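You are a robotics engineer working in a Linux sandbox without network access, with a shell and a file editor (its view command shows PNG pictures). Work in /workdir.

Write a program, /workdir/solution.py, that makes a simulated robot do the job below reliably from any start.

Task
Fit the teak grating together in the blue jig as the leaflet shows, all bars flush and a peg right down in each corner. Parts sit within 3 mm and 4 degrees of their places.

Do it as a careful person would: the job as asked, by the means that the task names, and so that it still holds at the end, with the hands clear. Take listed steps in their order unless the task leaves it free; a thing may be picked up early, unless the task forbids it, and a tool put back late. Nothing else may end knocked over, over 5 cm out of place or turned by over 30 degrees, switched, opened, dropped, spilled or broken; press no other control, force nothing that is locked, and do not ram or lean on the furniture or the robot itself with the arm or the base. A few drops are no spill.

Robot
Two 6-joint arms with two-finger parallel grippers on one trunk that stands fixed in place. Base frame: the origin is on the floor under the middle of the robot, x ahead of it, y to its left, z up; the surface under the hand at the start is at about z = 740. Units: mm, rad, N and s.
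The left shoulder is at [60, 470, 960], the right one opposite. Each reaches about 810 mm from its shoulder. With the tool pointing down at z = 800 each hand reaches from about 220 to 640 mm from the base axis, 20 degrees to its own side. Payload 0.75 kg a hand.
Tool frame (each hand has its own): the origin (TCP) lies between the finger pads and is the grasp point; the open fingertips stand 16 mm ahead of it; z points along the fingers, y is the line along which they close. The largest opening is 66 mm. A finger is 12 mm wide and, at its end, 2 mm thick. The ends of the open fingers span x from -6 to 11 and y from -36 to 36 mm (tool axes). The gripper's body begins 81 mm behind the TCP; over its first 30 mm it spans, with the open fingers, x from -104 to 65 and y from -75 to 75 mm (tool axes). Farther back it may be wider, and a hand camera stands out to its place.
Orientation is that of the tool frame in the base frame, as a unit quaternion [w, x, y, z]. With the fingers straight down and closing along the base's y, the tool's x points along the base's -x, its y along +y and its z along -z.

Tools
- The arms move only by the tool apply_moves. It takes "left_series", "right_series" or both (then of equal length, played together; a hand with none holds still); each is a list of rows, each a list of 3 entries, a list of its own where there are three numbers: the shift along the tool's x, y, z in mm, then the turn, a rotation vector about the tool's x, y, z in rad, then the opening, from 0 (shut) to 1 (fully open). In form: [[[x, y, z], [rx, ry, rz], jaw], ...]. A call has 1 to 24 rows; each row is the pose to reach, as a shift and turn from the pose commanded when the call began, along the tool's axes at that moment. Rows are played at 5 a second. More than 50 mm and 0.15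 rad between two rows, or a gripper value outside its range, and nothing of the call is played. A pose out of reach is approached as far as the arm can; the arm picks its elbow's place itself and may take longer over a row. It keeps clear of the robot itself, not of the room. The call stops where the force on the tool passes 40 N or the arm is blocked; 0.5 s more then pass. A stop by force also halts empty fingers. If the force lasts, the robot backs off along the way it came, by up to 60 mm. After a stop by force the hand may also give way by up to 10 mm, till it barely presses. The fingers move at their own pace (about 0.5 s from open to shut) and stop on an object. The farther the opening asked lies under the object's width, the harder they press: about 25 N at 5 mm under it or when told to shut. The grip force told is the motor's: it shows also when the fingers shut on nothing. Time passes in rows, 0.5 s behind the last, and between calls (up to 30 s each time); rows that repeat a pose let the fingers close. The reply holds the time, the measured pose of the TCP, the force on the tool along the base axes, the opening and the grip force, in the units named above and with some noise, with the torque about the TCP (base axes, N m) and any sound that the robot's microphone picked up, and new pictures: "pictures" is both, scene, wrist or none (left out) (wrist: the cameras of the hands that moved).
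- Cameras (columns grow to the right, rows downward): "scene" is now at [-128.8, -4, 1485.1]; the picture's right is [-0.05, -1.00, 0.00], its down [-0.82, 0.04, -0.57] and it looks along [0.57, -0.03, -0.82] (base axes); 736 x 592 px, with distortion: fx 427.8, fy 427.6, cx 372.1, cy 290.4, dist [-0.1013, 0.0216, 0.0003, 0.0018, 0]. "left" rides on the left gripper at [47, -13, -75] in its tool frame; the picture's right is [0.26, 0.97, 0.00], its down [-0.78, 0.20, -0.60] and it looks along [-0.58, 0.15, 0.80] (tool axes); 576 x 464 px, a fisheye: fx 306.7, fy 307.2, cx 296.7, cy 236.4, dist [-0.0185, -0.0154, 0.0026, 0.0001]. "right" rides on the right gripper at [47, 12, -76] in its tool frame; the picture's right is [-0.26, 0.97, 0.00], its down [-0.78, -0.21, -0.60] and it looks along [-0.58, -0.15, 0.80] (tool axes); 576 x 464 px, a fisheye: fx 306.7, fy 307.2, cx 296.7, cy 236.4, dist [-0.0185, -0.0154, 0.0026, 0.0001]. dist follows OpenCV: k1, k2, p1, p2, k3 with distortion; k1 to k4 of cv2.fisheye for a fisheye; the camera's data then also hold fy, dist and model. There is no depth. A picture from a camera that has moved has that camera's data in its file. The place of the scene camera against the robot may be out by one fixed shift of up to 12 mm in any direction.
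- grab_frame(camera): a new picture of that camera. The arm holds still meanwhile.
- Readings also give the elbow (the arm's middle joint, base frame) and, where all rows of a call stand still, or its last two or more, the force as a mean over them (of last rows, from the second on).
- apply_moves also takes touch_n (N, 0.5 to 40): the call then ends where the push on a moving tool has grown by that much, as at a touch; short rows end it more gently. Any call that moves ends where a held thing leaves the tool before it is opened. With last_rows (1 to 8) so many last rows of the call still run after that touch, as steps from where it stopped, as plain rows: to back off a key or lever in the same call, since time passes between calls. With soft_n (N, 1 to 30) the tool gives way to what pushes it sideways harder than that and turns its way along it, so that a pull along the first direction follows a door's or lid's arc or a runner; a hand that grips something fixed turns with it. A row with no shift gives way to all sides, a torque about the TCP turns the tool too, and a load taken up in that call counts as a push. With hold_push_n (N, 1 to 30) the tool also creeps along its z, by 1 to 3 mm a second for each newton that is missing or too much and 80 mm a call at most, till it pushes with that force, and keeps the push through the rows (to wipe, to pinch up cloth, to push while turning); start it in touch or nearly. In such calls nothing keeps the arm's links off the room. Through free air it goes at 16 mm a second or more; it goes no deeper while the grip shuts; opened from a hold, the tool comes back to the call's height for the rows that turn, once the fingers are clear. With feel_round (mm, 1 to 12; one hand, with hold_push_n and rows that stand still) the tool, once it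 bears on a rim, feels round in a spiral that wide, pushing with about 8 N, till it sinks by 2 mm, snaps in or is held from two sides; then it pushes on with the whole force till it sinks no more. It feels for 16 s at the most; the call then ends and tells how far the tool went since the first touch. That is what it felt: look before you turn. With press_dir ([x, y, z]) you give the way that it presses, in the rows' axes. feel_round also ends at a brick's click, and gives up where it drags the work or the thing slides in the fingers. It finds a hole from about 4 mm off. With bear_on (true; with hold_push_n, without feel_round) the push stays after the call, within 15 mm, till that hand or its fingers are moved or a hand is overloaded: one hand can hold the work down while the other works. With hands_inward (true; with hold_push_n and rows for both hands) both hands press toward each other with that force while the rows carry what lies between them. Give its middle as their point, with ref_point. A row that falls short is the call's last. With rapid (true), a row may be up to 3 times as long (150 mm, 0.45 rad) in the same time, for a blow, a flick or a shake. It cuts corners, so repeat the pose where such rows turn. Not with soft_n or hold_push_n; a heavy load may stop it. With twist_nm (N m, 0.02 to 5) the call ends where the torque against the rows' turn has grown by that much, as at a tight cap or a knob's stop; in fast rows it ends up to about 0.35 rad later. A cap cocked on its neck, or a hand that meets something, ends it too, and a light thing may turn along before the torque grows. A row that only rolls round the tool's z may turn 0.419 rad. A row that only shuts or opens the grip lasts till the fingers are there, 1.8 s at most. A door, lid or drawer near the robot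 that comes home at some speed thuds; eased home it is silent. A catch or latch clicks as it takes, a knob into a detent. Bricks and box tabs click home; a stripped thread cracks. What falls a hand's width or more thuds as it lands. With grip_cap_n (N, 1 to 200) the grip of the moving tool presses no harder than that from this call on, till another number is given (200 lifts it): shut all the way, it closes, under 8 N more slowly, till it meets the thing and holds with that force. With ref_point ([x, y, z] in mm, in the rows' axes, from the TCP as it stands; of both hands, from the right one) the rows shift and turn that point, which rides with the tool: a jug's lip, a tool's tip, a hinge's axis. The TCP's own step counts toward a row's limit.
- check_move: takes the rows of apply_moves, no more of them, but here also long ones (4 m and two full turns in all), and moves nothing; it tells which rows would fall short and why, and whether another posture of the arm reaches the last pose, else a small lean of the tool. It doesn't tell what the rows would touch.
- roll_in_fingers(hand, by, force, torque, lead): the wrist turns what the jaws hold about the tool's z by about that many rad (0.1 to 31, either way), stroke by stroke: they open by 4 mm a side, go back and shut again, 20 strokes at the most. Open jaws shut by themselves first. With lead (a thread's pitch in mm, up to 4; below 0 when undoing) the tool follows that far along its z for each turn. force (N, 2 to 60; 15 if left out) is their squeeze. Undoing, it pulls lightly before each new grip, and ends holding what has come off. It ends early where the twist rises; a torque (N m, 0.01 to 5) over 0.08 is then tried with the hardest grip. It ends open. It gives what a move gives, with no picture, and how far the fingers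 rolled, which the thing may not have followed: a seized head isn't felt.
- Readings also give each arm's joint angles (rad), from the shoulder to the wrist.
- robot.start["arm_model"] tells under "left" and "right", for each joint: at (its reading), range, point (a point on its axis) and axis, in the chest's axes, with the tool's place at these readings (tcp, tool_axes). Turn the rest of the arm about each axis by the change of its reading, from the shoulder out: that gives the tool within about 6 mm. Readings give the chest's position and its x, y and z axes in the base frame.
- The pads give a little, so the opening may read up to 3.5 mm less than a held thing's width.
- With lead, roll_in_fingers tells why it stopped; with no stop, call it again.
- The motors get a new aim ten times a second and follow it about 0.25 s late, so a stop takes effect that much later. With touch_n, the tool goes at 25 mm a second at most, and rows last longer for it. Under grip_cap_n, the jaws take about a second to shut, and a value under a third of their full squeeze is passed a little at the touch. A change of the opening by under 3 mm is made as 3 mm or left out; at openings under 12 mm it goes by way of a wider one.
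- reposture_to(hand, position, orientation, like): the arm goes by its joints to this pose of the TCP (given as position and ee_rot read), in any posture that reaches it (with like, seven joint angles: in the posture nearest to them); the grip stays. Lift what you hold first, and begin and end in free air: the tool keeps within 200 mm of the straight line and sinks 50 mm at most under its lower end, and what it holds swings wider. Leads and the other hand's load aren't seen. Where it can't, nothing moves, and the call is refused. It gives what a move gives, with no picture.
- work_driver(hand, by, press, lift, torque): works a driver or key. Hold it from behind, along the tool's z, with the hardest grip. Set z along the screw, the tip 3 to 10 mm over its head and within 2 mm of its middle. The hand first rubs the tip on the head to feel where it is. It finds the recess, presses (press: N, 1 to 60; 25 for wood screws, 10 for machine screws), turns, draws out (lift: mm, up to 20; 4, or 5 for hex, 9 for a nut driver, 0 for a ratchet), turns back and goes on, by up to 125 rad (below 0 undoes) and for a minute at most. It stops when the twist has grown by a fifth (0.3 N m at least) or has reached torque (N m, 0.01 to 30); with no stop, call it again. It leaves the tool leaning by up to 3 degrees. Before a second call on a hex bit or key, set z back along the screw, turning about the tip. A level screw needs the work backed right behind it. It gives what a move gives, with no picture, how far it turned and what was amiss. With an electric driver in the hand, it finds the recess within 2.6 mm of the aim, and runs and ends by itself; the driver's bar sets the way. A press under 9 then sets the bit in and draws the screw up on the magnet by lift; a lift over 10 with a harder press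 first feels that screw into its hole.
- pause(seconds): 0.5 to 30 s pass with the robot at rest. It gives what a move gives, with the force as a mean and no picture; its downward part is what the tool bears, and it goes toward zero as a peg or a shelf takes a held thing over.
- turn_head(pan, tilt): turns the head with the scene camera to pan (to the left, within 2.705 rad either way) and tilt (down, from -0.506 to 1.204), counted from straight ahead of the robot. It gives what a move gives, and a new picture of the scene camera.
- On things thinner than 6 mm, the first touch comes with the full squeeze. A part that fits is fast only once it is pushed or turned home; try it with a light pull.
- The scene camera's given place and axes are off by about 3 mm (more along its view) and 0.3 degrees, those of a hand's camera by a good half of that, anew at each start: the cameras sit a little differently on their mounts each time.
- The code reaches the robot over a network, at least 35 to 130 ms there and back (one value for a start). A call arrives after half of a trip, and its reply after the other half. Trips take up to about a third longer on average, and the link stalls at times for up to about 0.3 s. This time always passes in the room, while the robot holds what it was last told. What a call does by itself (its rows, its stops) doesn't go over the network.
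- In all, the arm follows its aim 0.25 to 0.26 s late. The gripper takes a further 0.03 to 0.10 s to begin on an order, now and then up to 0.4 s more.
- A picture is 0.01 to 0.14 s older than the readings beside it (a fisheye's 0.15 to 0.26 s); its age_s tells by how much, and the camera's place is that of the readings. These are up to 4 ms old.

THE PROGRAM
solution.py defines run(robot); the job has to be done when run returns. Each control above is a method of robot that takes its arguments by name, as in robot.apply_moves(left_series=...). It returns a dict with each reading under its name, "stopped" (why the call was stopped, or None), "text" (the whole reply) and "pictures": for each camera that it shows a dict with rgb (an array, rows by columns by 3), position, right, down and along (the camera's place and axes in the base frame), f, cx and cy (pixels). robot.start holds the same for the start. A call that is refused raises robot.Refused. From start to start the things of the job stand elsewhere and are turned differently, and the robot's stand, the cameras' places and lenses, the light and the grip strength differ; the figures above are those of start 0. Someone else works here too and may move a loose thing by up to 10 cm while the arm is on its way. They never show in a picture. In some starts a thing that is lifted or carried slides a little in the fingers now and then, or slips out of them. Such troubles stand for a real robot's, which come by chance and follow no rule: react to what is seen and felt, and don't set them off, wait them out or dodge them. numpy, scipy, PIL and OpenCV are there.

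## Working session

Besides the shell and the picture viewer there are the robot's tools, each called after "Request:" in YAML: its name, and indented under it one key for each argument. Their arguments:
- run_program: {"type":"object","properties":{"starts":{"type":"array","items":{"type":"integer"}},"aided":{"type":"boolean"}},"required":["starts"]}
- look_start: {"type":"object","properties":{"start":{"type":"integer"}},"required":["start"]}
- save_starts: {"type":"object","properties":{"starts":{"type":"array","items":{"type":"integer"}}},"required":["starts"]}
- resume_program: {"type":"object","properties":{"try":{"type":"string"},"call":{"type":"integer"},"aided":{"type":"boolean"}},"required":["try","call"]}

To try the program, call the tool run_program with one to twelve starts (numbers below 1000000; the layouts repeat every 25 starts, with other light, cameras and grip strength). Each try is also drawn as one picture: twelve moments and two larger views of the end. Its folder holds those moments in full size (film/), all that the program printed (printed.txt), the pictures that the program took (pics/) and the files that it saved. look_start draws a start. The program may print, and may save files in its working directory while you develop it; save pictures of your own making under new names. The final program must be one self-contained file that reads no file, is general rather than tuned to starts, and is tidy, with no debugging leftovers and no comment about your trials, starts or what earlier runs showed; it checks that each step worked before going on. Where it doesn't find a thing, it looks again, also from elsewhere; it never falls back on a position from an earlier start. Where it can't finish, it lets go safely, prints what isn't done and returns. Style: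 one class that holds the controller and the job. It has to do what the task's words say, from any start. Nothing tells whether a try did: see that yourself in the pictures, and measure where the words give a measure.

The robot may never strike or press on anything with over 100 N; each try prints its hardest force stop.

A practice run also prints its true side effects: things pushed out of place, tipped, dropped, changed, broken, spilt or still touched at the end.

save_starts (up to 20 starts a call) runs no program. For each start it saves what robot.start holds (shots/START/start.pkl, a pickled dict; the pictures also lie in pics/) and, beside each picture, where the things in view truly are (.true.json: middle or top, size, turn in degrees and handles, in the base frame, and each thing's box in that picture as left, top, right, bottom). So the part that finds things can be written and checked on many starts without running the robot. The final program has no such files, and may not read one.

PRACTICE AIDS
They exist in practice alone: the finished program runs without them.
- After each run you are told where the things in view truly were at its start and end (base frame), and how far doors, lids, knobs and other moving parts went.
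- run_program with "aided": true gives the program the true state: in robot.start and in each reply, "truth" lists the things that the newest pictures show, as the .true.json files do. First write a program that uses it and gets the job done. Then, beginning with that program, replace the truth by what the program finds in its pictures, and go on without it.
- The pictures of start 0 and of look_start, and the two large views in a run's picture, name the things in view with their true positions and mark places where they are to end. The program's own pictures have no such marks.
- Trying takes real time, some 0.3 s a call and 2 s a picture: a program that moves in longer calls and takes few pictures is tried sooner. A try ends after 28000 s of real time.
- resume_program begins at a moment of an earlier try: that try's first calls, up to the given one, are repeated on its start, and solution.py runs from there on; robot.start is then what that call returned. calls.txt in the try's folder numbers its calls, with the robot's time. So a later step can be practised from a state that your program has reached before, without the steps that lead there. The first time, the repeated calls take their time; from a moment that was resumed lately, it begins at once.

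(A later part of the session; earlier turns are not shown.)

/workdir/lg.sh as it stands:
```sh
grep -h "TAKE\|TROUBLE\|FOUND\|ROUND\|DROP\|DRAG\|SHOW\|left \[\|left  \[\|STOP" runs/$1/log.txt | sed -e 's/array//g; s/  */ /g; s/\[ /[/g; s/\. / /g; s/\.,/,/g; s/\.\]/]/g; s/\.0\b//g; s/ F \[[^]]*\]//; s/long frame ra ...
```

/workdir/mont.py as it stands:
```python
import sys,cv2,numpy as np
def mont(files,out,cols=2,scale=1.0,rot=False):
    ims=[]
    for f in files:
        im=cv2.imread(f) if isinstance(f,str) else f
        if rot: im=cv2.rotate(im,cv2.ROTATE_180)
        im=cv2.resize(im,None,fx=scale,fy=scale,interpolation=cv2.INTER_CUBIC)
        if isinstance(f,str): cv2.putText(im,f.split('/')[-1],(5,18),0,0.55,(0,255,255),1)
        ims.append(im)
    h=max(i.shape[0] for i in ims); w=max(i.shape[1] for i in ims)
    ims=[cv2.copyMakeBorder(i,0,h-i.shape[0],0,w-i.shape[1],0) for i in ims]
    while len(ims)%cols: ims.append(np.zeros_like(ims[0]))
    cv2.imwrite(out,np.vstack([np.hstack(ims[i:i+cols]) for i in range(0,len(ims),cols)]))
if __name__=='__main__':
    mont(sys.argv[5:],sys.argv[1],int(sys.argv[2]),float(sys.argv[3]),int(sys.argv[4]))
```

```bash
cd /workdir && sh lg.sh 029_start59 170 | tail -24; echo; sh lg.sh 029_start57 170 | tail -52 | head -36
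```

```text
TAKE 6 CS [436.2 -5.7 782.6] roll 0 left final cost 1.6 at [-49.5 0 0.6] pitch 0.05 w 18 lean 0 call 201 t513
 left [-0.3 -0.1 -0.5 -0.4 0 -0.4] 206/206 dist 0.7
TAKE 7 CS [454.7 -301 750 ] roll 0 right STAGE cost 5.3 at [-49.5 0 0.6] pitch 0.05 w 18 lean -0 call 221 t569
 left [0.1 -0.1 0.6 0.3 -0.3 0.5] 132/142 dist 0.8
TAKE 7 CS [436.2 -5.7 782.5] roll 0 left final cost 0.6 at [-49.5 0 0.6] pitch 0.05 w 18 lean 0.01 call 244 t623
SHOW
 left [-0 -0.7 -1.6 -0.4 -0.3 -1.2] 182/197 dist 1.8
TAKE 8 CS [323.4 -288.7 750 ] roll 0 right final cost 2.9 at [-43.8 0 1.4] pitch 0.62 w 18 lean -0 call 286 t720
SHOW
 left [-0.5 0.2 0 -0.3 0.4 -0 ] 141/143 dist 0.5
TAKE 9 CS [697.5 -343.5 750 ] roll 0 right final cost 10.2 at [-47.5 0 0.9] pitch 0.25 w 18 lean 0.33 call 337 t830
SHOW
 left [-0.1 0.1 0.3 -0 0.2 0.7] 167/184 dist 1
TAKE 10 peg [311.3 3 755 ] roll 0 left final cost 0 at [0 0 6] pitch 0.2 w 10 lean -0 call 400 t973
 left [0.2 -0.1 0.3] 29/36 dist 0.4
TAKE 11 peg [308.4 141.8 755 ] roll 0 right final cost 1.3 at [0 0 6] pitch 0.5 w 10 lean 0 call 425 t1033
 left [-0.1 -0.1 0.3] 22/37 dist 0.4
TAKE 12 peg [310 32.4 755 ] roll 0 left final cost 0.1 at [0 0 6] pitch 0.2 w 10 lean -0 call 448 t1092
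 left [0.1 0 0.1] 33/39 dist 0.1
TAKE 13 peg [302.7 177.7 755 ] roll 0 left final cost 1.8 at [0 0 6] pitch 0.5 w 10 lean -0 call 468 t1136
 left [0.4 -0 2.2] 9/40 dist 2.2
TROUBLE it does not lie as it was put at [436.6 -97 769.2] call 490
ROUND 1 [436.6 -97 ] []
FOUND [(([436, -97, 767]), ([-0, 0, 1]), '37/57')]

 !!STOP stopped in row 5 (right hand): the held thing left the tool; the comma 893.7 call 350
TROUBLE it slipped out of the fingers at [561.1 -314.7 800.2] call 351
ROUND 2 [524.7 -369 ] []
FOUND [(([527, -366, 750]), ([-0, -0, 1]), '813/890')]
TAKE 8 CS [526.5 -366.3 750 ] roll 0 right final cost 1.8 at [-45.5 0 1.2] pitch 0.45 w 18 lean -0 call 360 t926
 left [0.4 0.2 -0.4 0.4 0.3 -0.6] 177/183 dist 0.9
TAKE 9 CS [706.1 -296.2 750 ] roll 0 right final cost 11 at [-49.5 0 0.6] pitch 0.05 w 18 lean -0.43 call 384 t989
 left [-0.2 0.3 -0.4 -0.5 -0.1 -0.4] 171/183 dist 0.7
TAKE 10 peg [354.1 -94.1 755 ] roll 0 left final cost 2.2 at [0 0 6] pitch 0.5 w 10 lean 0 call 412 t1061
 left [-0.1 0.2 -0 ] 20/36 dist 0.2
TROUBLE it does not lie as it was put at [651 116.9 767 ] call 437
ROUND 3 [651 116.9] []
ROUND 4 [652 147.6] []
ROUND 5 [652 -10.2] []
ROUND 6 [496.1 147.6] []
FOUND [(([321, 400, 745]), ([-1, -0, 0]), '13/21')]
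TAKE 10 peg [321.2 400.1 745 ] roll 0 left final cost 5.2 at [0 0 6] pitch 0.78 w 10 lean 0 call 461 t1235
TROUBLE it is not where it was at [321.2 400.1 745 ] call 462
ROUND 7 [321.2 400.1] []
FOUND [(([440, 206, 755]), ([-0, -0, 1]), '13/13')]
TAKE 10 peg [440 206.3 755 ] roll 0 left final cost 2.9 at [0 0 6] pitch 0.5 w 10 lean 0 call 469 t1272
TROUBLE it is not where it was at [440 206.3 755 ] call 472
ROUND 8 [440 206.3] []
ROUND 9 [496.1 147.6] []
FOUND [(([386, 6, 755]), ([-0, 0, 1]), '9/12')]
TAKE 10 peg [386.2 6 755 ] roll 0 left final cost 2.4 at [0 0 6] pitch 0.5 w 10 lean -0 call 485 t1346
TROUBLE it is not where it was at [386.2 6 755 ] call 486
ROUND 10 [386.2 6 ] []
ROUND 11 [340.2 -10.2] []
FOUND [(([652, 118, 777]), ([-1, -0, -0]), '10/14')]
TAKE 10 peg [652 118 777] roll 0 left final cost 5.6 at [0 0 6] pitch 0.78 w 10 lean 0 call 502 t1428
TROUBLE it is not where it was at [652 118 777] call 505
ROUND 12 [652 118] []
ROUND 13 [652 147.6] []
FOUND [(([385, -7, 755]), ([0, -0, 1]), '14/23')]
TAKE 10 peg [385 -6.8 755 ] roll 0 left final cost 2.5 at [0 0 6] pitch 0.5 w 10 lean 0 call 519 t1502
```

View /workdir/runs/029_start59/film.png

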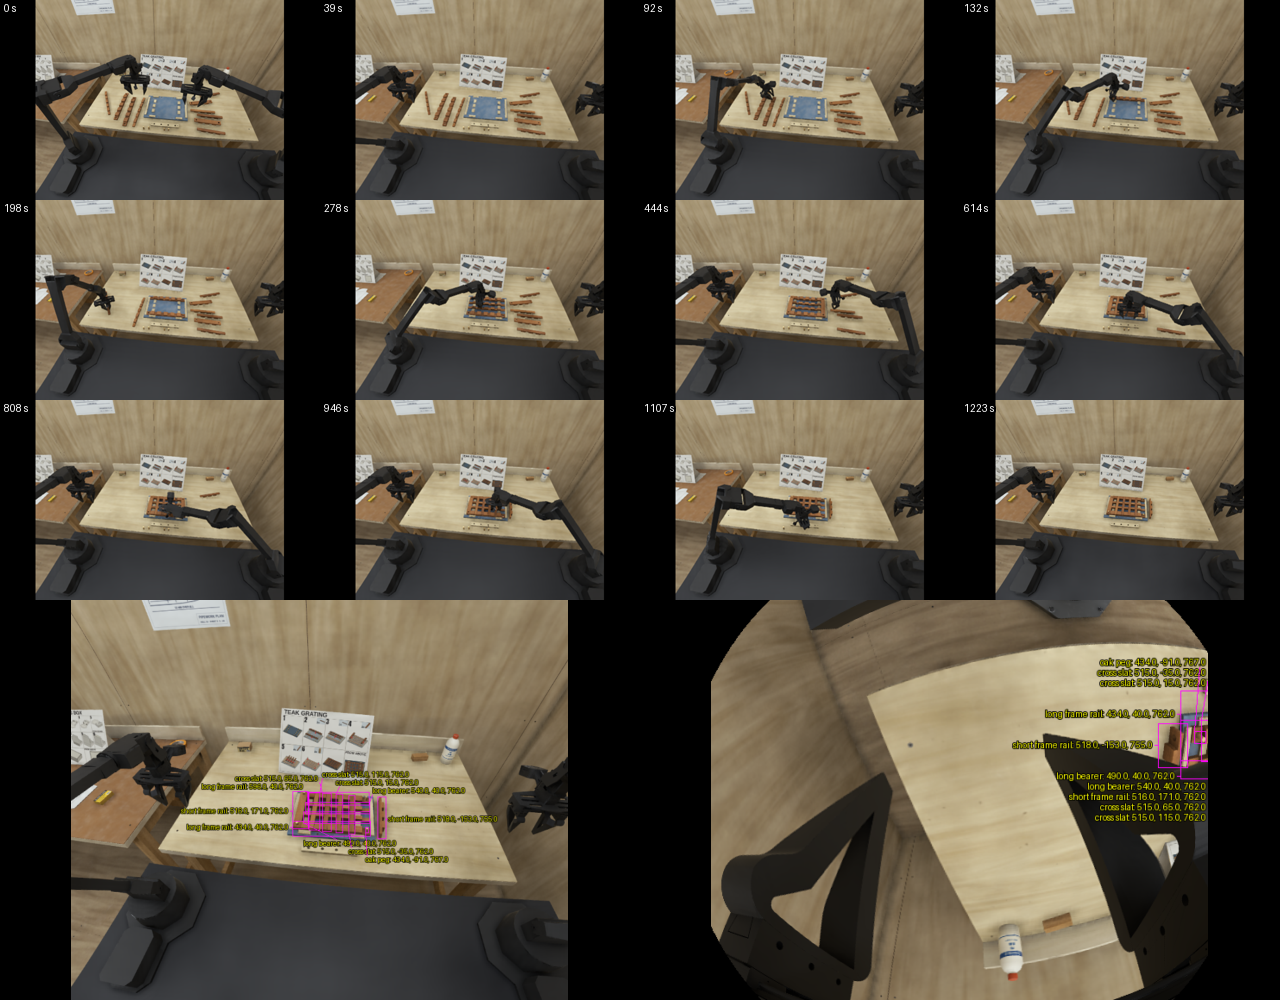

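```bash
cd /workdir && sh lg.sh 029_start59 150 | head -16 | tail -8; ls runs/029_start59/film; ls runs/029_start59/l*.jpg | wc -l; grep -n "l[0-9][0-9][0-9] \|TAKE" runs/029_start59/log.txt | awk '{ if ($2=="" ) next; print}' | grep -A0 "TAKE" | cut -c1-60 | tail -12; grep -B3 "TAKE" runs/029_start59/log.txt | grep -o "l[0-9][0-9][0-9] t[0-9]*" | tr '\n' ' '
```

```text
TAKE 4 SR [403.2 -277.7 750 ] roll 0 right STAGE cost 6.3 at [-49.5 0 0.6] pitch 0.05 w 30 lean -0 call 113 t302
 left [1.2 0.3 -0 1.4 0 -0.2] 373/394 dist 1.6
TAKE 4 SR [436.7 -4.6 781.9] roll 0 left final cost 1.6 at [-49.5 0 0.6] pitch 0.05 w 30 lean 0.01 call 133 t350
 left [-0.7 -0.3 -0.3 -1.1 0.3 -0.7] 300/321 dist 1.4
TAKE 5 SR [590.7 -248.6 750 ] roll 0 right final cost 1.8 at [-49.5 0 0.6] pitch 0.05 w 30 lean -0 call 155 t402
 left [-0.4 0.6 -0.7 -0.7 0.3 -0.7] 300/324 dist 1.2
TAKE 6 CS [498.5 -253 750 ] roll 0 right STAGE cost 6.3 at [-49.5 0 0.6] pitch 0.05 w 18 lean -0 call 177 t451
 left [-0.7 0.8 0.7 0.9 -1.1 0.5] 159/172 dist 1.8
00_0s.png
01_39s.png
02_92s.png
03_132s.png
04_198s.png
05_278s.png
06_444s.png
07_614s.png
08_808s.png
09_946s.png
10_1107s.png
11_1223s.png
166
--
225:TAKE 8 cross slat [ 323.4 -288.7  750. ] roll 0 right fi
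--
265:TAKE 9 cross slat [ 697.5 -343.5  750. ] roll 0 right fi
--
322:TAKE 10 peg [311.3   3.  755. ] roll 0 left final cost 0
--
341:TAKE 11 peg [308.4 141.8 755. ] roll 0 right final cost 
--
359:TAKE 12 peg [310.   32.4 755. ] roll 0 left final cost 0
--
377:TAKE 13 peg [302.7 177.7 755. ] roll 0 left final cost 1
l007 t125 l008 t132 l015 t173 l016 t180 l023 t230 l024 t237 l031 t287 l032 t294 l039 t335 l040 t342 l047 t390 l048 t397 l055 t444 l056 t451 l063 t498 l064 t506 l071 t550 l072 t558 l079 t608 l080 t616 l094 t704 l095 t711 l109 t823 l110 t830 l129 t955 l130 t963 l137 t1018 l138 t1026 l145 t1077 l146 t1084 l153 t1128 l154 t1136 
```

```bash
cd /workdir && R=runs/029_start59; python mont.py v/m1.jpg 4 0.45 0 $R/l130.jpg $R/l133.jpg $R/l138.jpg $R/l141.jpg $R/l142.jpg $R/l146.jpg $R/l150.jpg $R/l153.jpg $R/l154.jpg $R/l158.jpg $R/l161.jpg $R/l163.jpg; sed -n '341,400p' $R/log.txt | cut -c1-150
```

```text
TAKE 11 peg [308.4 141.8 755. ] roll 0 right final cost 1.3 at [0. 0. 6.] pitch 0.5 w 10.0 lean 0.0 call 425 t1033
      l139 t1041 cam [ 0.2 -0.8  2.1  0.1  0.1  0.1] jig 115/116 part 48/48 
      l140 t1043 cam [-0.7 -0.5  0.4  0.1 -0.   0.1] jig 92/93 part 56/56 
      aim 1.5 [4.2 0.7 0.7] h 6.0
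      l141 t1050 cam [-0.1 -0.6  0.7  0.1  0.2 -0. ] jig 98/99 part 32/32 [-0.2 -0.2 -0.5  0.  -0.6 -0. ]
  took opening 8.6 [-2.5 -0.2 -2.2  0.  -1.3 -0. ]
      l142 t1056 cam [-0.  -0.5 -0.4  0.3 -0.1  0.1] jig 38/40 part 31/31 [ 0.1 -0.  -0.1 -0.  -0.4  0. ]
      aim 2.0 [2.7 0.1] h 10.3
      l143 t1059 cam [ 0.2 -0.2  0.2  0.1 -0.1 -0. ] jig 42/47 part 28/31 [ 0.  0.  0.  0. -0. -0.]
      aim 1.0 [1.4 0.9 0.9] h 2.4
    aimed [-0.2 -0.2 17.4] F [-4. -0. -1.]
    lower [-1.6 -0.2 11.6] F [-6. -1.  2.]
    glide [ 0.  -0.8  1.1] F [ 5. -0.  4.]
      l144 t1065 cam [-0.1  0.1  0.3 -0.1 -0.   0. ] jig 44/52 part 7/11 [-0.1 -0.  -0.1 -0.  -0.1  0. ]
    down  [-0.  -0.6  1.5] F [ 5. -0.  4.]
      l145 t1077 cam [-0.3 -0.5  0.5  0.1  0.  -0.1] jig 147/210 part 13/18 
      l146 t1084 cam [ 0.3 -0.8  0.2  0.1  0.  -0.1] jig 82/96 part 9/17 
    left  [-0.1 -0.1  0.3] F [-16.  -2.  -1.] 22/37 dist 0.4
TAKE 12 peg [310.   32.4 755. ] roll 0 left final cost 0.1 at [0. 0. 6.] pitch 0.2 w 10.0 lean -0.0 call 448 t1092
      l147 t1098 cam [ 0.6 -0.4  1.1 -0.1 -0.1  0.1] jig 227/230 part 48/48 
      l148 t1100 cam [-0.2 -0.4  0.4 -0.1  0.   0.1] jig 160/164 part 54/54 
      aim 1.5 [0.7 0.7] h 9.4
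      l149 t1107 cam [-0.   0.5  0.3  0.2  0.1 -0. ] jig 157/162 part 30/30 [-0.2 -0.1  0.4  0.1 -0.7 -0. ]
  took opening 8.6 [-1.1 -0.1  0.6  0.1 -0.9 -0. ]
      l150 t1111 cam [-0.4  0.2  0.4 -0.1  0.2  0.1] jig 333/354 part 26/27 [ 0.5 -0.1 -0.9  0.1 -0.2 -0. ]
      aim 2.0 [1.4 1.4] h 5.9
      l151 t1113 cam [-0.1 -0.3  0.6  0.   0.2 -0. ] jig 336/369 part 27/28 [-0.1 -0.  -0.   0.  -0.  -0. ]
      aim 1.0 [1.1 0.7 0.7] h 5.8
    aimed [ 2.7  0.6 20.8] F [3. 0. 0.]
    lower [-1.1  0.7 11.3] F [-6.  1.  1.]
    glide [ 1.2 -0.1  3.7] F [-1.  0. 11.]
      l152 t1119 cam [-0.1  0.1 -0.1 -0.   0.1 -0.2] jig 389/411 part 8/10 [ 1.3  0.   0.2  0.  -0.   0. ]
    down  [-0.1 -0.3  3.2] F [-1.  0. 11.]
      l153 t1128 cam [-0.8 -0.4  1.   0.1  0.2  0.1] jig 237/258 part 19/20 
      l154 t1136 cam [-1.3 -0.4 -0.  -0.1  0.1  0. ] jig 361/381 part 14/19 
    left  [0.1 0.  0.1] F [11.  1. -3.] 33/39 dist 0.1
TAKE 13 peg [302.7 177.7 755. ] roll 0 left final cost 1.8 at [0. 0. 6.] pitch 0.5 w 10.0 lean -0.0 call 468 t1136
      l155 t1141 cam [-2.   0.8  0.3 -0.1 -0.   0. ] jig 181/187 part 50/50 
      l156 t1143 cam [-0.8  0.3  0.7 -0.1 -0.   0.1] jig 154/156 part 58/58 
      aim 1.5 [2.  0.3 0.3] h 7.8
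      l157 t1152 cam [-0.1  0.1  0.3 -0.   0.2  0.1] jig 164/168 part 33/34 [ 0.5 -0.  -1.7  0.  -0.5 -0. ]
  took opening 8.6 [ 0.  -0.  -1.3  0.  -0.6 -0. ]
      l158 t1157 cam [ 2.3 -0.9  0.9 -0.2 -0.2  0.1] jig 107/123 part 9/30 [ 0.3  0.  -0.3  0.   0.1 -0. ]
      aim 2.0 [2.1 2.3] h 1.2
      l159 t1162 cam [ 0.3 -0.2  0.2  0.   0.1  0. ] jig 107/152 part 12/36 [-2.5 -0.1 -0.4  0.  16.9 -0. ]
      aim 1.0 [0.1 0.1] h 1.6
    aimed [ 0.5 -0.1 16.6] F [17.  2. -6.]
    lower [-2.2 -0.6  8. ] F [-2. -1.  3.]
    glide [-1.4 -0.3 -0.4] F [-10.   0.   9.]
      l160 t1168 cam [-1.4  0.9  1.  -0.1  0.1 -0.1] jig 165/173 part 6/8 [-0.2 -0.   0.2 -0.   0.1  0. ]
    down  [-2.7 -1.2  0.6] F [-10.   0.   9.]
      l161 t1180 cam [ 1.8 -1.5  2.4 -0.1  0.1 -0. ] jig 153/164 part 1/18 
      l162 t1187 cam [ 2.1 -0.8  1.3 -0.2  0.1  0.1] jig 150/167 part 1/18 
    left  [ 0.4 -0.   2.2] F [-20.  -4.   1.] 9/40 dist 2.2
TROUBLE it does not lie as it was put at [436.6 -97.  769.2] call 490
SEARCH peg [436.6 -97.  769.2] missing 1
      l163 t1199 cam [ 0.1 -0.5 -0.4  0.   0.1  0.1] jig 225/293 part 9/40 
      l164 t1206 cam [ 0.1 -0.4  0.6 -0.1  0.   0.1] jig 219/232 part 9/40 
      l165 t1211 cam [0. 0. 0. 0. 0. 0.] jig 219/232 part 9/40 
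      l166 t1214 cam [ 0.7  0.1  0.1  0.   0.1 -0. ] jig 213/221 part 9/40 
```

View /workdir/v/m1.jpg

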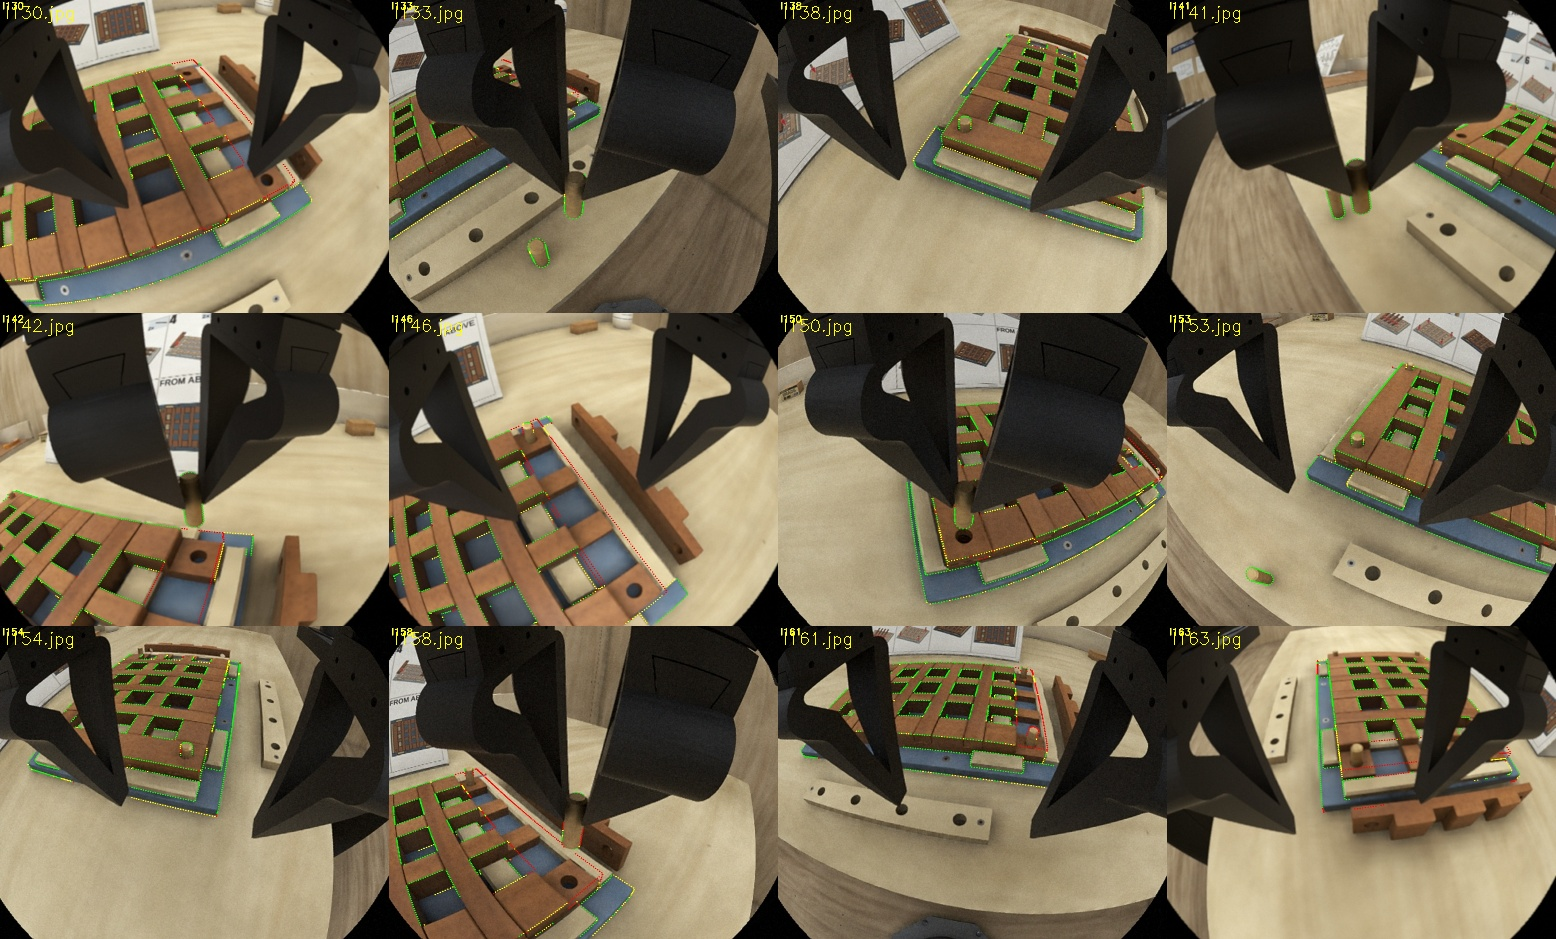

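```bash
cd /workdir && R=runs/029_start59; python mont.py v/m1.jpg 4 0.45 0 $R/l056.jpg $R/l060.jpg $R/l063.jpg $R/l064.jpg $R/l072.jpg $R/l076.jpg $R/l079.jpg $R/l080.jpg $R/l095.jpg $R/l099.jpg $R/l110.jpg $R/l114.jpg
```

```text
(no output)
```

View /workdir/v/m1.jpg

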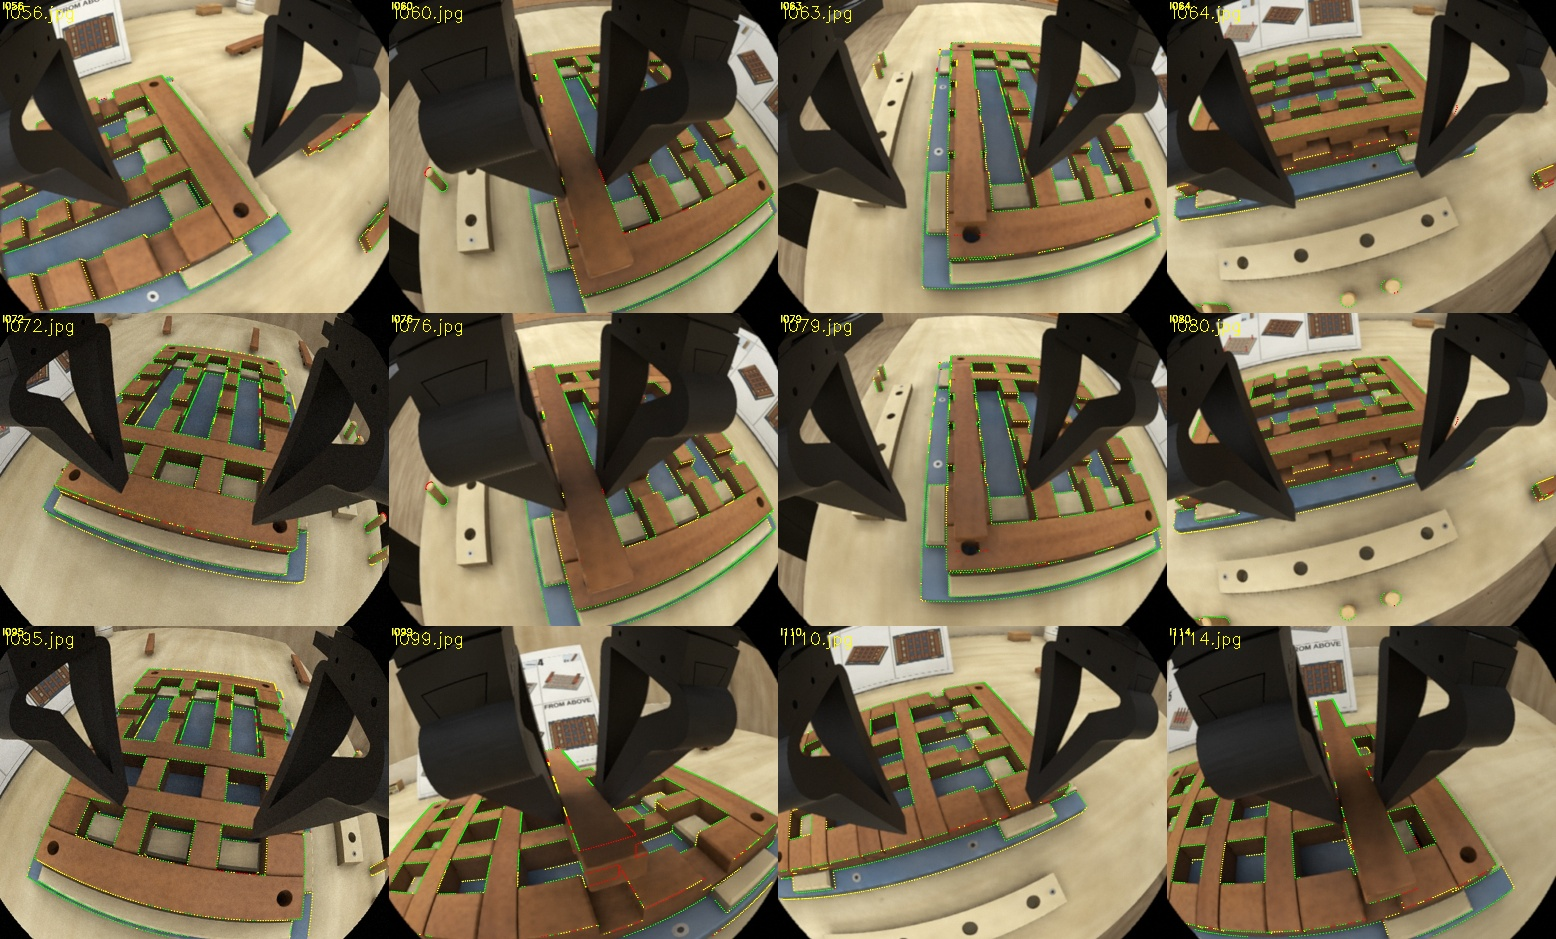

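```bash
cd /workdir && R=runs/029_start59; sed -n '265,321p' $R/log.txt | cut -c1-130 | grep -v "aim "; python mont.py v/m1.jpg 4 0.45 0 $R/l113.jpg $R/l115.jpg $R/l116.jpg $R/l118.jpg $R/l120.jpg $R/l121.jpg $R/l123.jpg $R/l124.jpg $R/l126.jpg $R/l127.jpg $R/l128.jpg $R/l129.jpg
```

```text
TAKE 9 cross slat [ 697.5 -343.5  750. ] roll 0 right final cost 10.2 at [-47.5   0.    0.9] pitch 0.25 w 18.0 lean 0.33 call 337 
      l111 t839 cam [-0.5 -0.  -1.2  0.   0.3 -0. ] jig 0/0 part 344/357 
      l112 t841 cam [-0.6 -0.2 -0.5 -0.1  0.3 -0. ] jig 0/0 part 457/479 
      l113 t847 cam [0. 0. 0. 0. 0. 0.] jig 0/0 part 378/419 [-1.  -0.3 -1.6 -0.  -1.   0.8]
  took opening 17.3 [-1.9 -0.3 -2.3 -0.  -1.   0.8]
      l114 t853 cam [ 1.2  0.2  0.6  0.2  0.  -0. ] jig 102/119 part 254/299 [ 2.6  0.2 -1.2 -0.1  0.  -0.1]
      l115 t856 cam [ 0.1  0.  -0.1 -0.   0.1 -0. ] jig 98/115 part 250/315 [ 0.  -0.  -0.1 -0.   0.  -0. ]
    aimed [ 0.9  0.2 13.1  0.4 -0.3 13.6] F [-5. -1. -2.]
    lower [-0.2  0.2  9.3 -0.7 -0.3  9.1] F [-19.  -2.   4.]
    push  [-0.8  0.3  8.9 -1.1  0.  10. ] F [21.  3. -1.]
      l116 t862 cam [ 0.1 -0.4  0.   0.1  0.  -0. ] jig 138/144 part 171/223 [-0.5 -0.1  0.4 -0.2 -1.7 -0.2]
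    down  [-0.8 -0.5  7.5 -0.7 -0.3 13.4] F [21.  3. -1.]
      l117 t868 cam [ 0.   0.   0.2  0.   0.  -0. ] jig 123/131 part 216/277 [ 0.   0.  -0.  -0.  -0.  -0.1]
    aimed [ 0.8  0.1 16.4  0.6 -0.2 17.2] F [-13.  -2.  -2.]
    lower [-1.5 -0.4  9.  -1.6 -0.6  9.2] F [-3.  2.  4.]
    push  [-2.4  0.5  8.2 -2.2  0.8  9.3] F [20.  4. -1.]
      l118 t877 cam [ 0.   0.1 -0.3  0.1  0.   0. ] jig 135/140 part 152/205 [ 0.   0.   0.1 -0.   0.1  0. ]
    down  [-2.3  0.6  8.  -2.1  0.8  8.6] F [20.  4. -1.]
SHOW
      l119 t886 cam [0. 0. 0. 0. 0. 0.] jig 135/140 part 362/402 [-2.  -0.   0.6 -0.1  1.1 -0.8]
      l120 t891 cam [ 0.7  0.3 -0.1  0.2 -0.  -0.1] jig 103/126 part 247/300 [-2.2  0.   0.3 -0.1  0.5  0.1]
      l121 t895 cam [ 0.6 -0.   0.5 -0.   0.1  0.1] jig 132/136 part 205/284 [ 0.1 -0.  -0.1  0.   0.   0. ]
    aimed [ 0.5  0.6 11.7  0.2  0.4 12.5] F [ 4.  1. -2.]
    lower [-0.1  0.3  8.7 -0.2  0.2  9.8] F [-3.  0.  5.]
    push  [ 0.2  0.6  8.4  0.3  0.8 10.5] F [17.  3.  2.]
      l122 t902 cam [-0.5 -0.7  0.4  0.1  0.   0. ] jig 169/181 part 165/245 [ 1.7  0.1 -1.   0.1  0.3  0.1]
    down  [-1.9  1.9  9.5 -2.1  1.7 10.6] F [17.  3.  2.]
      l123 t908 cam [ 0.3 -0.2 -0.1  0.  -0.   0.1] jig 119/130 part 239/290 [ 2.9 -0.  -0.4  0.  -0.4 -0.1]
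      l124 t915 cam [-0.2  0.2 -0.2  0.   0.  -0.1] jig 116/131 part 211/282 [-0.2 -0.1 -0.6  0.  -1.3  0.1]
      l125 t921 cam [ 0.2  0.2  0.2 -0.1 -0.1  0. ] jig 128/129 part 193/270 [-0.1  0.   0.2  0.  -0.3  0. ]
    aimed [ 3.3  3.8 17.2  3.8  4.4 18.1] F [14. 10.  6.]
    lower [1.4 4.  9.1 1.8 4.4 8.3] F [-20.  -2.  13.]
    push  [ 2.1  3.5  7.9  2.8  4.4 10.7] F [19.  4.  2.]
      l126 t930 cam [ 0.  -0.1 -0.2  0.   0.2 -0.1] jig 130/144 part 178/255 [ 0.1  0.1 -1.9  0.1  0.9  0.1]
    down  [ 1.8  3.9 10.1  2.2  4.4  9.9] F [19.  4.  2.]
      l127 t938 cam [ 0.1 -0.1  0.2 -0.1  0.   0.1] jig 119/126 part 217/269 [-0.1 -0.1  0.9 -0.1 -0.4 -0.2]
    aimed [-0.6  0.1 16.  -0.3  0.5 16.8] F [20.  7. -6.]
    lower [-2.9  0.3  3.6 -2.7  0.5  3.1] F [-10.  -1.   6.]
    glide [-0.6  0.3 -0.5 -0.4  0.5 -0. ] F [-29.  -2.  15.]
      l128 t942 cam [-0.5  0.  -0.2  0.1 -0.  -0.1] jig 164/173 part 170/210 [-0.3  0.  -0.9  0.1  0.1 -0. ]
    down  [-0.8  0.7  0.3 -0.7  0.7  0.7] F [-29.  -2.  15.]
      l129 t955 cam [-0.1  0.   0.2  0.1  0.  -0.1] jig 133/196 part 43/43 
      l130 t963 cam [ 1.  -0.4  0.2  0.1  0.  -0.2] jig 248/254 part 125/147 
    left  [-0.1  0.1  0.3 -0.   0.2  0.7] F [ 5. -0.  1.] 167/184 dist 1.0
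```

View /workdir/v/m1.jpg

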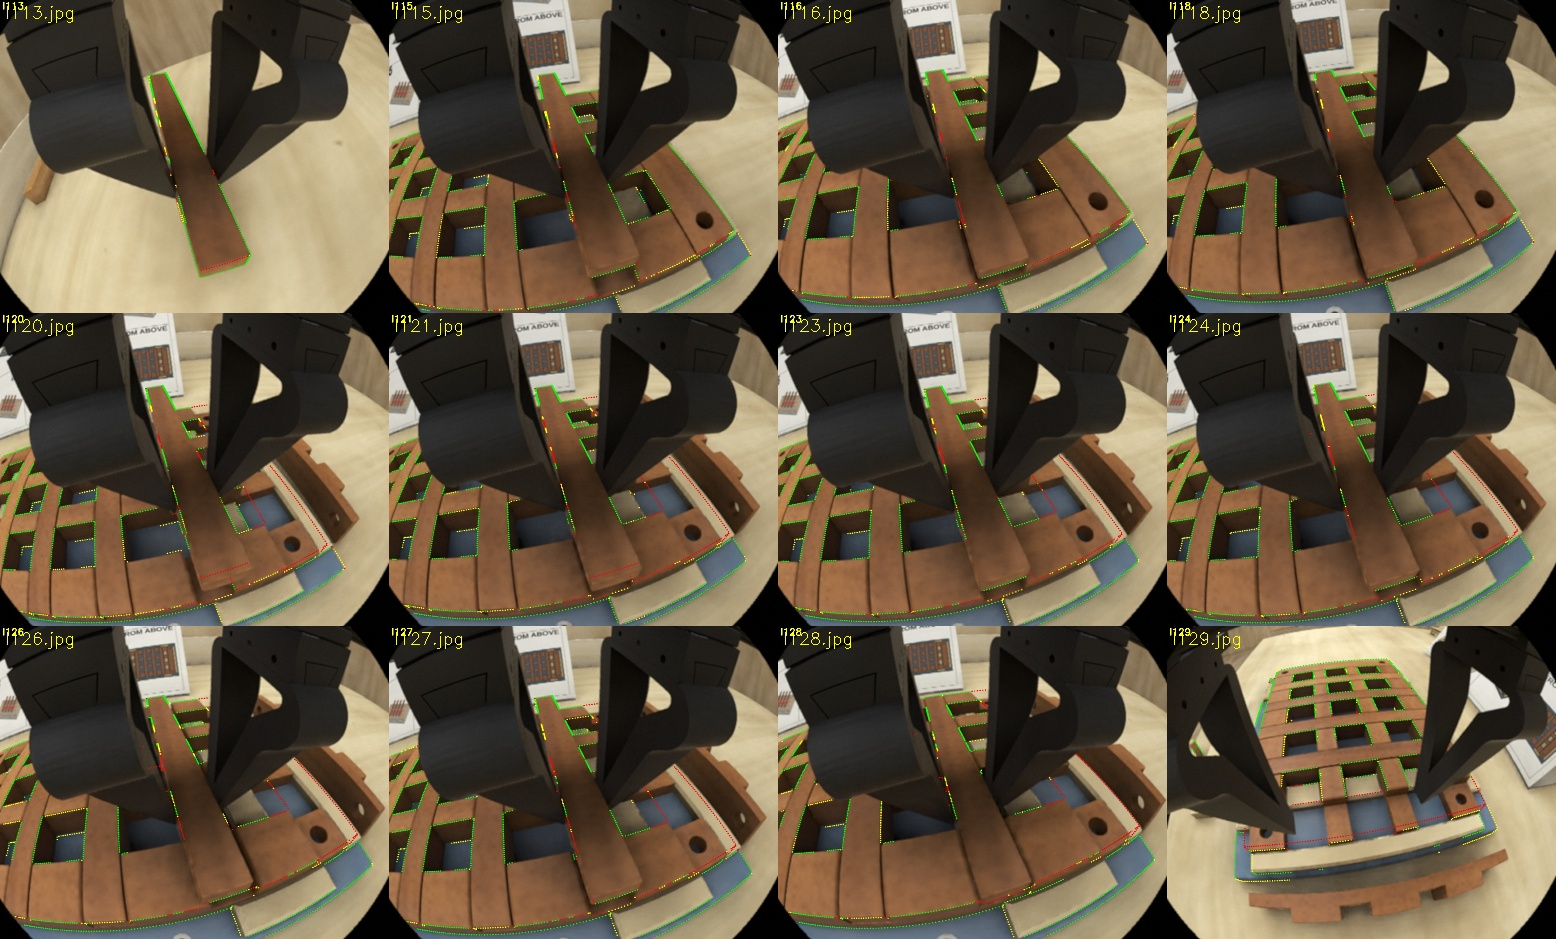

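```bash
cd /workdir && R=runs/029_start59; sed -n '225,250p' $R/log.txt | cut -c1-130 | grep -v "aim "; echo; sh lg.sh 029_start57 110 | grep -n "SHOW\|TAKE [4-9]" | cut -c1-70; echo; sh lg.sh 029_start56 150 | sed -n '/TAKE 6/,/TAKE 10/p'; echo;  sh lg.sh 029_start58 170 | sed -n '/TAKE 6/,$p' | head -30
```

```text
TAKE 8 cross slat [ 323.4 -288.7  750. ] roll 0 right final cost 2.9 at [-43.8   0.    1.4] pitch 0.62 w 18.0 lean -0.0 call 286 t
      l096 t728 cam [-0.  -0.3 -1.  -0.1 -0.1  0. ] jig 0/0 part 378/388 
      l097 t730 cam [ 0.4  0.3  0.7  0.1 -0.1  0. ] jig 0/0 part 341/441 
      l098 t737 cam [0. 0. 0. 0. 0. 0.] jig 0/0 part 338/447 [-0.6 -0.2  0.5  0.4 -0.4 -0. ]
  took opening 17.3 [-1.3 -0.2 -0.4  0.4 -0.3 -0. ]
      l099 t745 cam [0.5 0.4 0.4 0.1 0.1 0.1] jig 95/143 part 207/293 [-6.2 -0.1  4.2 -0.1  0.6  0.2]
      l100 t748 cam [-0.4 -0.5  0.3  0.1  0.1  0.1] jig 111/148 part 249/336 [ 3.9  0.1 -2.6 -0.1 -0.3 -0. ]
      l101 t755 cam [ 0.6  0.2 -0.2 -0.  -0.1  0. ] jig 58/114 part 231/319 [ 0.1 -0.  -0.1  0.  -0.   0. ]
    aimed [ 0.4  0.3 14.2  0.4  0.3 14.2] F [-15.  -5.  -1.]
    lower [-0.9 -0.2  9.8 -0.6  0.1  9.6] F [7. 3. 7.]
    push  [-0.2 -0.4  9.3  0.4  0.1 11.2] F [16.  4.  5.]
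      l102 t764 cam [-1.2 -0.3 -0.1  0.   0.   0.1] jig 68/120 part 252/309 [ 1.8 -0.2 -1.1 -0.3  0.1 -0.3]
    down  [-3.1  1.4  9.1 -1.5  3.  10.7] F [16.  4.  5.]
      l103 t769 cam [ 0.9  0.2 -0.  -0.1 -0.1 -0.1] jig 69/123 part 257/351 [-0.   0.1  0.2 -0.  -0.1 -0. ]
    aimed [ 0.5 -0.2 15.3  0.8  0.  15.7] F [-18.  -5.  -1.]
    lower [-0.9 -0.1 10.1 -1.1 -0.3  9.5] F [-0.  0.  5.]
    push  [-0.5  0.2  8.9 -0.4  0.4  9.9] F [15.  4.  5.]
      l104 t777 cam [-0.5  0.2  0.  -0.   0.1 -0. ] jig 63/119 part 245/320 [-0.2 -0.  -0.3 -0.1 -0.6 -0.1]
    down  [-0.8  0.7  8.8 -0.5  1.  11.5] F [15.  4.  5.]
SHOW

7:SHOW
8:SHOW
16:TAKE 4 SR [455.3 -305.3 750 ] roll 0 right STAGE cost 6.8 at [-47.5
18:TAKE 4 SR [489.6 26.3 781.8] roll 0 left final cost 1.6 at [-49.5 0
20:TAKE 5 SR [619.9 -385.2 750 ] roll 0 right final cost 1.8 at [-49.5
22:TAKE 6 CS [378.7 -242.3 750 ] roll 0 right STAGE cost 7.2 at [-49.5
24:TAKE 6 CS [489.4 -15.2 782.8] roll 0 left final cost 2.5 at [-47.5 
25:SHOW
27:TAKE 7 CS [569.9 -313.2 750 ] roll 0 right final cost 4.5 at [-42.5
29:TAKE 8 CS [511.2 -366.3 750 ] roll 0 right final cost 1.8 at [-45.5
34:TAKE 8 CS [526.5 -366.3 750 ] roll 0 right final cost 1.8 at [-45.5
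36:TAKE 9 CS [706.1 -296.2 750 ] roll 0 right final cost 11 at [-49.5 

TAKE 6 CS [265 -84.8 750 ] roll 0 left final cost 2.6 at [-49.5 0 0.6] pitch 0.05 w 18 lean -0 call 196 t524
 left [-0.2 -0.7 -0.2 -0.4 -0.5 -0.3] 208/213 dist 0.9
TAKE 7 CS [538.8 -217.3 750 ] roll 0 right STAGE cost 5.2 at [-49.5 0 0.6] pitch 0.05 w 18 lean -0 call 225 t594
TROUBLE it would not go down at [389.8 47.7 794.1] call 246
ROUND 2 [526.9 -409.8] []
FOUND [(([529, -408, 750]), ([-0, -0, 1]), '835/880')]
TAKE 7 CS [529 -407.9 750 ] roll 0 right STAGE cost 4.9 at [-49.5 0 0.6] pitch 0.05 w 18 lean -0.03 call 262 t678
TROUBLE it would not go down at [389 47.4 794 ] call 282
ROUND 3 [528.4 -407.9] []
FOUND [(([531, -406, 750]), ([-0, -0, 1]), '831/874')]
TAKE 7 CS [530.7 -406.1 749.9] roll 0 right STAGE cost 4.9 at [-49.5 0 0.6] pitch 0.05 w 18 lean -0.03 call 298 t770
TROUBLE it would not go down at [390.6 47.9 795.1] call 317
ROUND 4 [530.1 -406.1] []
FOUND [(([532, -405, 750]), ([-0, -0, 1]), '835/876')]
TAKE 7 CS [532.2 -404.5 749.9] roll 0 right STAGE cost 4.9 at [-49.5 0 0.6] pitch 0.05 w 18 lean -0.04 call 333 t859
TROUBLE it would not go down at [388.7 48 794.8] call 352
ROUND 5 [530.8 -405.3] []
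FOUND [(([533, -403, 750]), ([0, -0, 1]), '827/865')]
TAKE 7 CS [533.1 -403.5 749.6] roll 0 right STAGE cost 4.9 at [-49.5 0 0.6] pitch 0.05 w 18 lean -0.03 call 369 t951
 left [-0.2 0.4 1.2 -0 0.1 1.2] 151/177 dist 1.3
TAKE 7 CS [389.6 49 783.2] roll 0 left final cost 0.6 at [-49.5 0 0.6] pitch 0.05 w 18 lean 0 call 395 t1017
 left [0.8 0.1 -1.1 0.6 0.3 -1.5] 191/191 dist 1.7
TAKE 8 CS [603.3 -260 750 ] roll 0 right final cost 4.1 at [-43.8 0 1.4] pitch 0.62 w 18 lean -0 call 422 t1079
SHOW
 left [0.8 0.3 -0.5 1 0.5 -0.7] 191/192 dist 1.5
TAKE 9 CS [485 -247.2 750 ] roll 0 right final cost 2.7 at [-47.5 0 0.9] pitch 0.25 w 18 lean -0 call 471 t1185
 left [-0.1 0.1 0.2 -0.4 -0.2 0.8] 183/200 dist 1.2
TAKE 10 peg [322.8 72.5 755 ] roll 0 left final cost 0 at [0 0 6] pitch 0.2 w 10 lean -0 call 495 t1250

TAKE 6 CS [507.6 -228.6 750 ] roll 0 right STAGE cost 7.3 at [-45.5 0 1.2] pitch 0.45 w 18 lean -0 call 221 t585
 left [-1.1 -0.6 -0.5 -0.7 -1 -0.6] 247/278 dist 1.4
TAKE 6 CS [484.4 51.5 781.5] roll 0 left final cost 1.6 at [-49.5 0 0.6] pitch 0.05 w 18 lean 0 call 243 t647
 !!STOP stopped in row 7 (left hand): the held thing left the tool; the comman 666.1 call 251
TROUBLE it slipped out of the fingers at [515.1 77.3 831.9] call 252
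ROUND 2 [515.1 77.3] []
FOUND [(([513, 78, 766]), ([-0.1, 1 , 0 ]), '568/576')]
TAKE 6 CS [512.9 78.5 765.8] roll 1 left TIP cost 9.3 at [-39.5 -0 0.6] pitch 0.05 w 20 lean 0 call 261 t700
 left [1.1 0.5 2.4 1.1 1.2 0.9] 20/528 dist 2.9
TROUBLE it does not lie as it was put at [627.6 533.6 751.7] call 281
ROUND 3 [624.2 550.1] []
FOUND [(([626, 545, 749]), ([0, -1, 0]), '898/949')]
TAKE 6 CS [626.4 545.3 749 ] roll 1 left TIP cost 6.5 at [-49.5 -0 0.6] pitch 0.05 w 20 lean 0 call 287 t813
 left [-0.8 0.4 1.9 -0.7 -0.5 -0.6] 76/528 dist 2.4
TROUBLE it does not lie as it was put at [625.3 543.5 750.6] call 308
ROUND 4 [625.4 530.2] []
FOUND [(([628, 526, 749]), ([0, -1, 0]), '927/966')]
TAKE 6 CS [627.6 525.8 749 ] roll 1 left TIP cost 6.5 at [-49.5 -0 0.6] pitch 0.05 w 20 lean 0 call 314 t910
 left [0.6 0.6 0 0.6 2.1 -0.5] 27/527 dist 2.4
TROUBLE it does not lie as it was put at [626.4 545.1 749.8] call 336
ROUND 5 [622.6 561.2] []
FOUND [(([625, 557, 749]), ([0, -1, 0]), '886/939')]
TAKE 6 CS [624.7 556.7 749 ] roll 1 left TIP cost 6.5 at [-49.5 -0 0.6] pitch 0.05 w 20 lean 0 call 342 t1009
 left [1.1 -0.9 2.6 1.1 -0.3 0.4] 25/528 dist 3.2
TROUBLE it does not lie as it was put at [627.2 543.2 751.5] call 362
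ROUND 6 [624.1 561.2] []
FOUND [(([626, 556, 749]), ([0, -1, 0]), '905/957')]
TAKE 6 CS [625.5 556.1 749 ] roll 1 left TIP cost 6.5 at [-49.5 -0 0.6] pitch 0.05 w 20 lean 0 call 368 t1103
 left [0.8 0.9 1 0.8 1.3 -0.9] 33/524 dist 1.9
TROUBLE it does not lie as it was put at [626.6 544.9 750.1] call 389
```

```bash
cd /workdir && for f in runs/0*/log.txt; do grep -h "TAKE\|  left \|TROUBLE" $f | grep -A1 " TIP " | grep -v "^--" | paste - - | sed -e 's/  */ /g' | awk -v f=$f '{print substr(f,6,12), $0}' | sed -e 's/\[[^]]*\]//g; s/cost.*pitch/pitch/; s/call.*left/ ->/' | cut -c1-130; done; sed -n '/TAKE 7/,/TROUBLE/p' runs/029_start56/log.txt | head -14 | cut -c1-140
```

```text
026_start25/ TAKE 6 cross slat  roll 1 left TIP pitch 0.25 w 20.0 lean 0.03 call 391 t1039	TROUBLE dropped at  call 400
026_start25/ TAKE 7 cross slat  roll 1 right TIP pitch 0.05 w 20.0 lean -0.0  ->  F  0/352 dist 0.1
026_start25/ TAKE 7 cross slat  roll 1 right TIP pitch 0.05 w 20.0 lean -0.0  ->  F  17/354 dist 0.4
026_start26/ TAKE 4 short frame rail  roll 1 right TIP pitch 0.05 w 20.0 lean -0.01 call 249 t724	TROUBLE it is not where it was a
026_start26/ TAKE 4 short frame rail  roll 1 right TIP pitch 0.05 w 20.0 lean -0.02 call 256 t763	TROUBLE dropped at  call 266
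026_start33/ TAKE 3 long bearer  roll 1 left TIP pitch 0.05 w 20.0 lean 0.37  ->  F  471/478 dist 4.2
026_start34/ TAKE 4 short frame rail  roll 1 left TIP pitch 0.05 w 20.0 lean 0.0  ->  F  356/368 dist 5.0
026_start34/ TAKE 6 cross slat  roll 1 left TIP pitch 0.05 w 20.0 lean -0.06 call 280 t724	TROUBLE dropped at  call 289
026_start34/ TAKE 7 cross slat  roll 1 left TIP pitch 0.05 w 20.0 lean -0.05 call 355 t940	TROUBLE dropped at  call 364
026_start34/ TAKE 7 cross slat  roll 1 left TIP pitch 0.25 w 20.0 lean 0.13  ->  F  344/357 dist 0.9
026_start34/ TAKE 9 cross slat  roll 2 right TIP pitch 0.25 w 18.0 lean 0.2  ->  F  1/373 dist 0.2
026_start34/ TAKE 9 cross slat  roll 1 right TIP pitch 0.05 w 20.0 lean -0.0  ->  F  3/367 dist 0.7
026_start34/ TAKE 9 cross slat  roll 1 right TIP pitch 0.05 w 20.0 lean -0.0  ->  F  332/364 dist 8.2
028_start55/ TAKE 4 short frame rail  roll 1 left TIP pitch 0.45 w 20.0 lean 0.28  ->  F  526/534 dist 1.9
029_start58/ TAKE 6 cross slat  roll 1 left TIP pitch 0.05 w 20.0 lean 0.0  ->  F  20/528 dist 2.9
029_start58/ TAKE 6 cross slat  roll 1 left TIP pitch 0.05 w 20.0 lean 0.0  ->  F  76/528 dist 2.4
029_start58/ TAKE 6 cross slat  roll 1 left TIP pitch 0.05 w 20.0 lean 0.0  ->  F  27/527 dist 2.4
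029_start58/ TAKE 6 cross slat  roll 1 left TIP pitch 0.05 w 20.0 lean 0.0  ->  F  25/528 dist 3.2
029_start58/ TAKE 6 cross slat  roll 1 left TIP pitch 0.05 w 20.0 lean 0.0  ->  F  33/524 dist 1.9
029_start58/ TAKE 6 cross slat  roll 1 left TIP pitch 0.05 w 20.0 lean 0.0  ->  F  32/524 dist 3.3
029_start58/ TAKE 6 cross slat  roll 1 left TIP pitch 0.05 w 20.0 lean 0.0  ->  F  24/522 dist 4.4
TAKE 7 cross slat [ 538.8 -217.3  750. ] roll 0 right STAGE cost 5.2 at [-49.5   0.    0.6] pitch 0.05 w 18.0 lean -0.0 call 225 t594
      l074 t599 cam [ 0.  -0.   1.2 -0.1  0.3 -0. ] jig 356/371 part 347/351 
      l075 t601 cam [-0.4 -0.5  0.4 -0.1  0.2  0. ] jig 356/371 part 409/414 
      aim 1.5 [0.6 0.6] h 7.2
      l076 t608 cam [ 0.2  0.1  1.   0.  -0.  -0. ] jig 356/371 part 401/439 [-0.2  0.1 -1.7  0.5  0.3 -0.3]
  took opening 17.2 [-0.4  0.1 -1.3  0.5  0.2 -0.3]
      l077 t615 cam [ 0.7  0.5  1.  -0.1  0.2  0. ] jig 283/293 part 138/151 [ 3.9  0.1 -0.8 -0.  -0.2 -0.1]
      aim 2.0 [1.5 1.5] h 4.6
      l078 t617 cam [-0.2 -0.4  0.3 -0.1  0.2 -0.1] jig 226/238 part 131/151 [-0.   0.  -0.1  0.  -0.1 -0. ]
      aim 1.0 [0.4 0.4] h 3.8
    aimed [1.4 0.1 3.2 1.3 0.3 4.5] F [-2.  0.  2.]
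    lower [ 0.7 -0.2  0.9  0.5  0.1  2.2] F [-13.   2.   7.]
      l079 t621 cam [0.5 0.8 0.1 0.1 0.1 0. ] jig 189/209 part 146/152 [ 0.1  0.2 -0.9  0.1 -0.8 -0.2]
    down  [ 1.4 -0.1  1.4  0.8  0.6  5. ] F [-10.   1.   6.]
```

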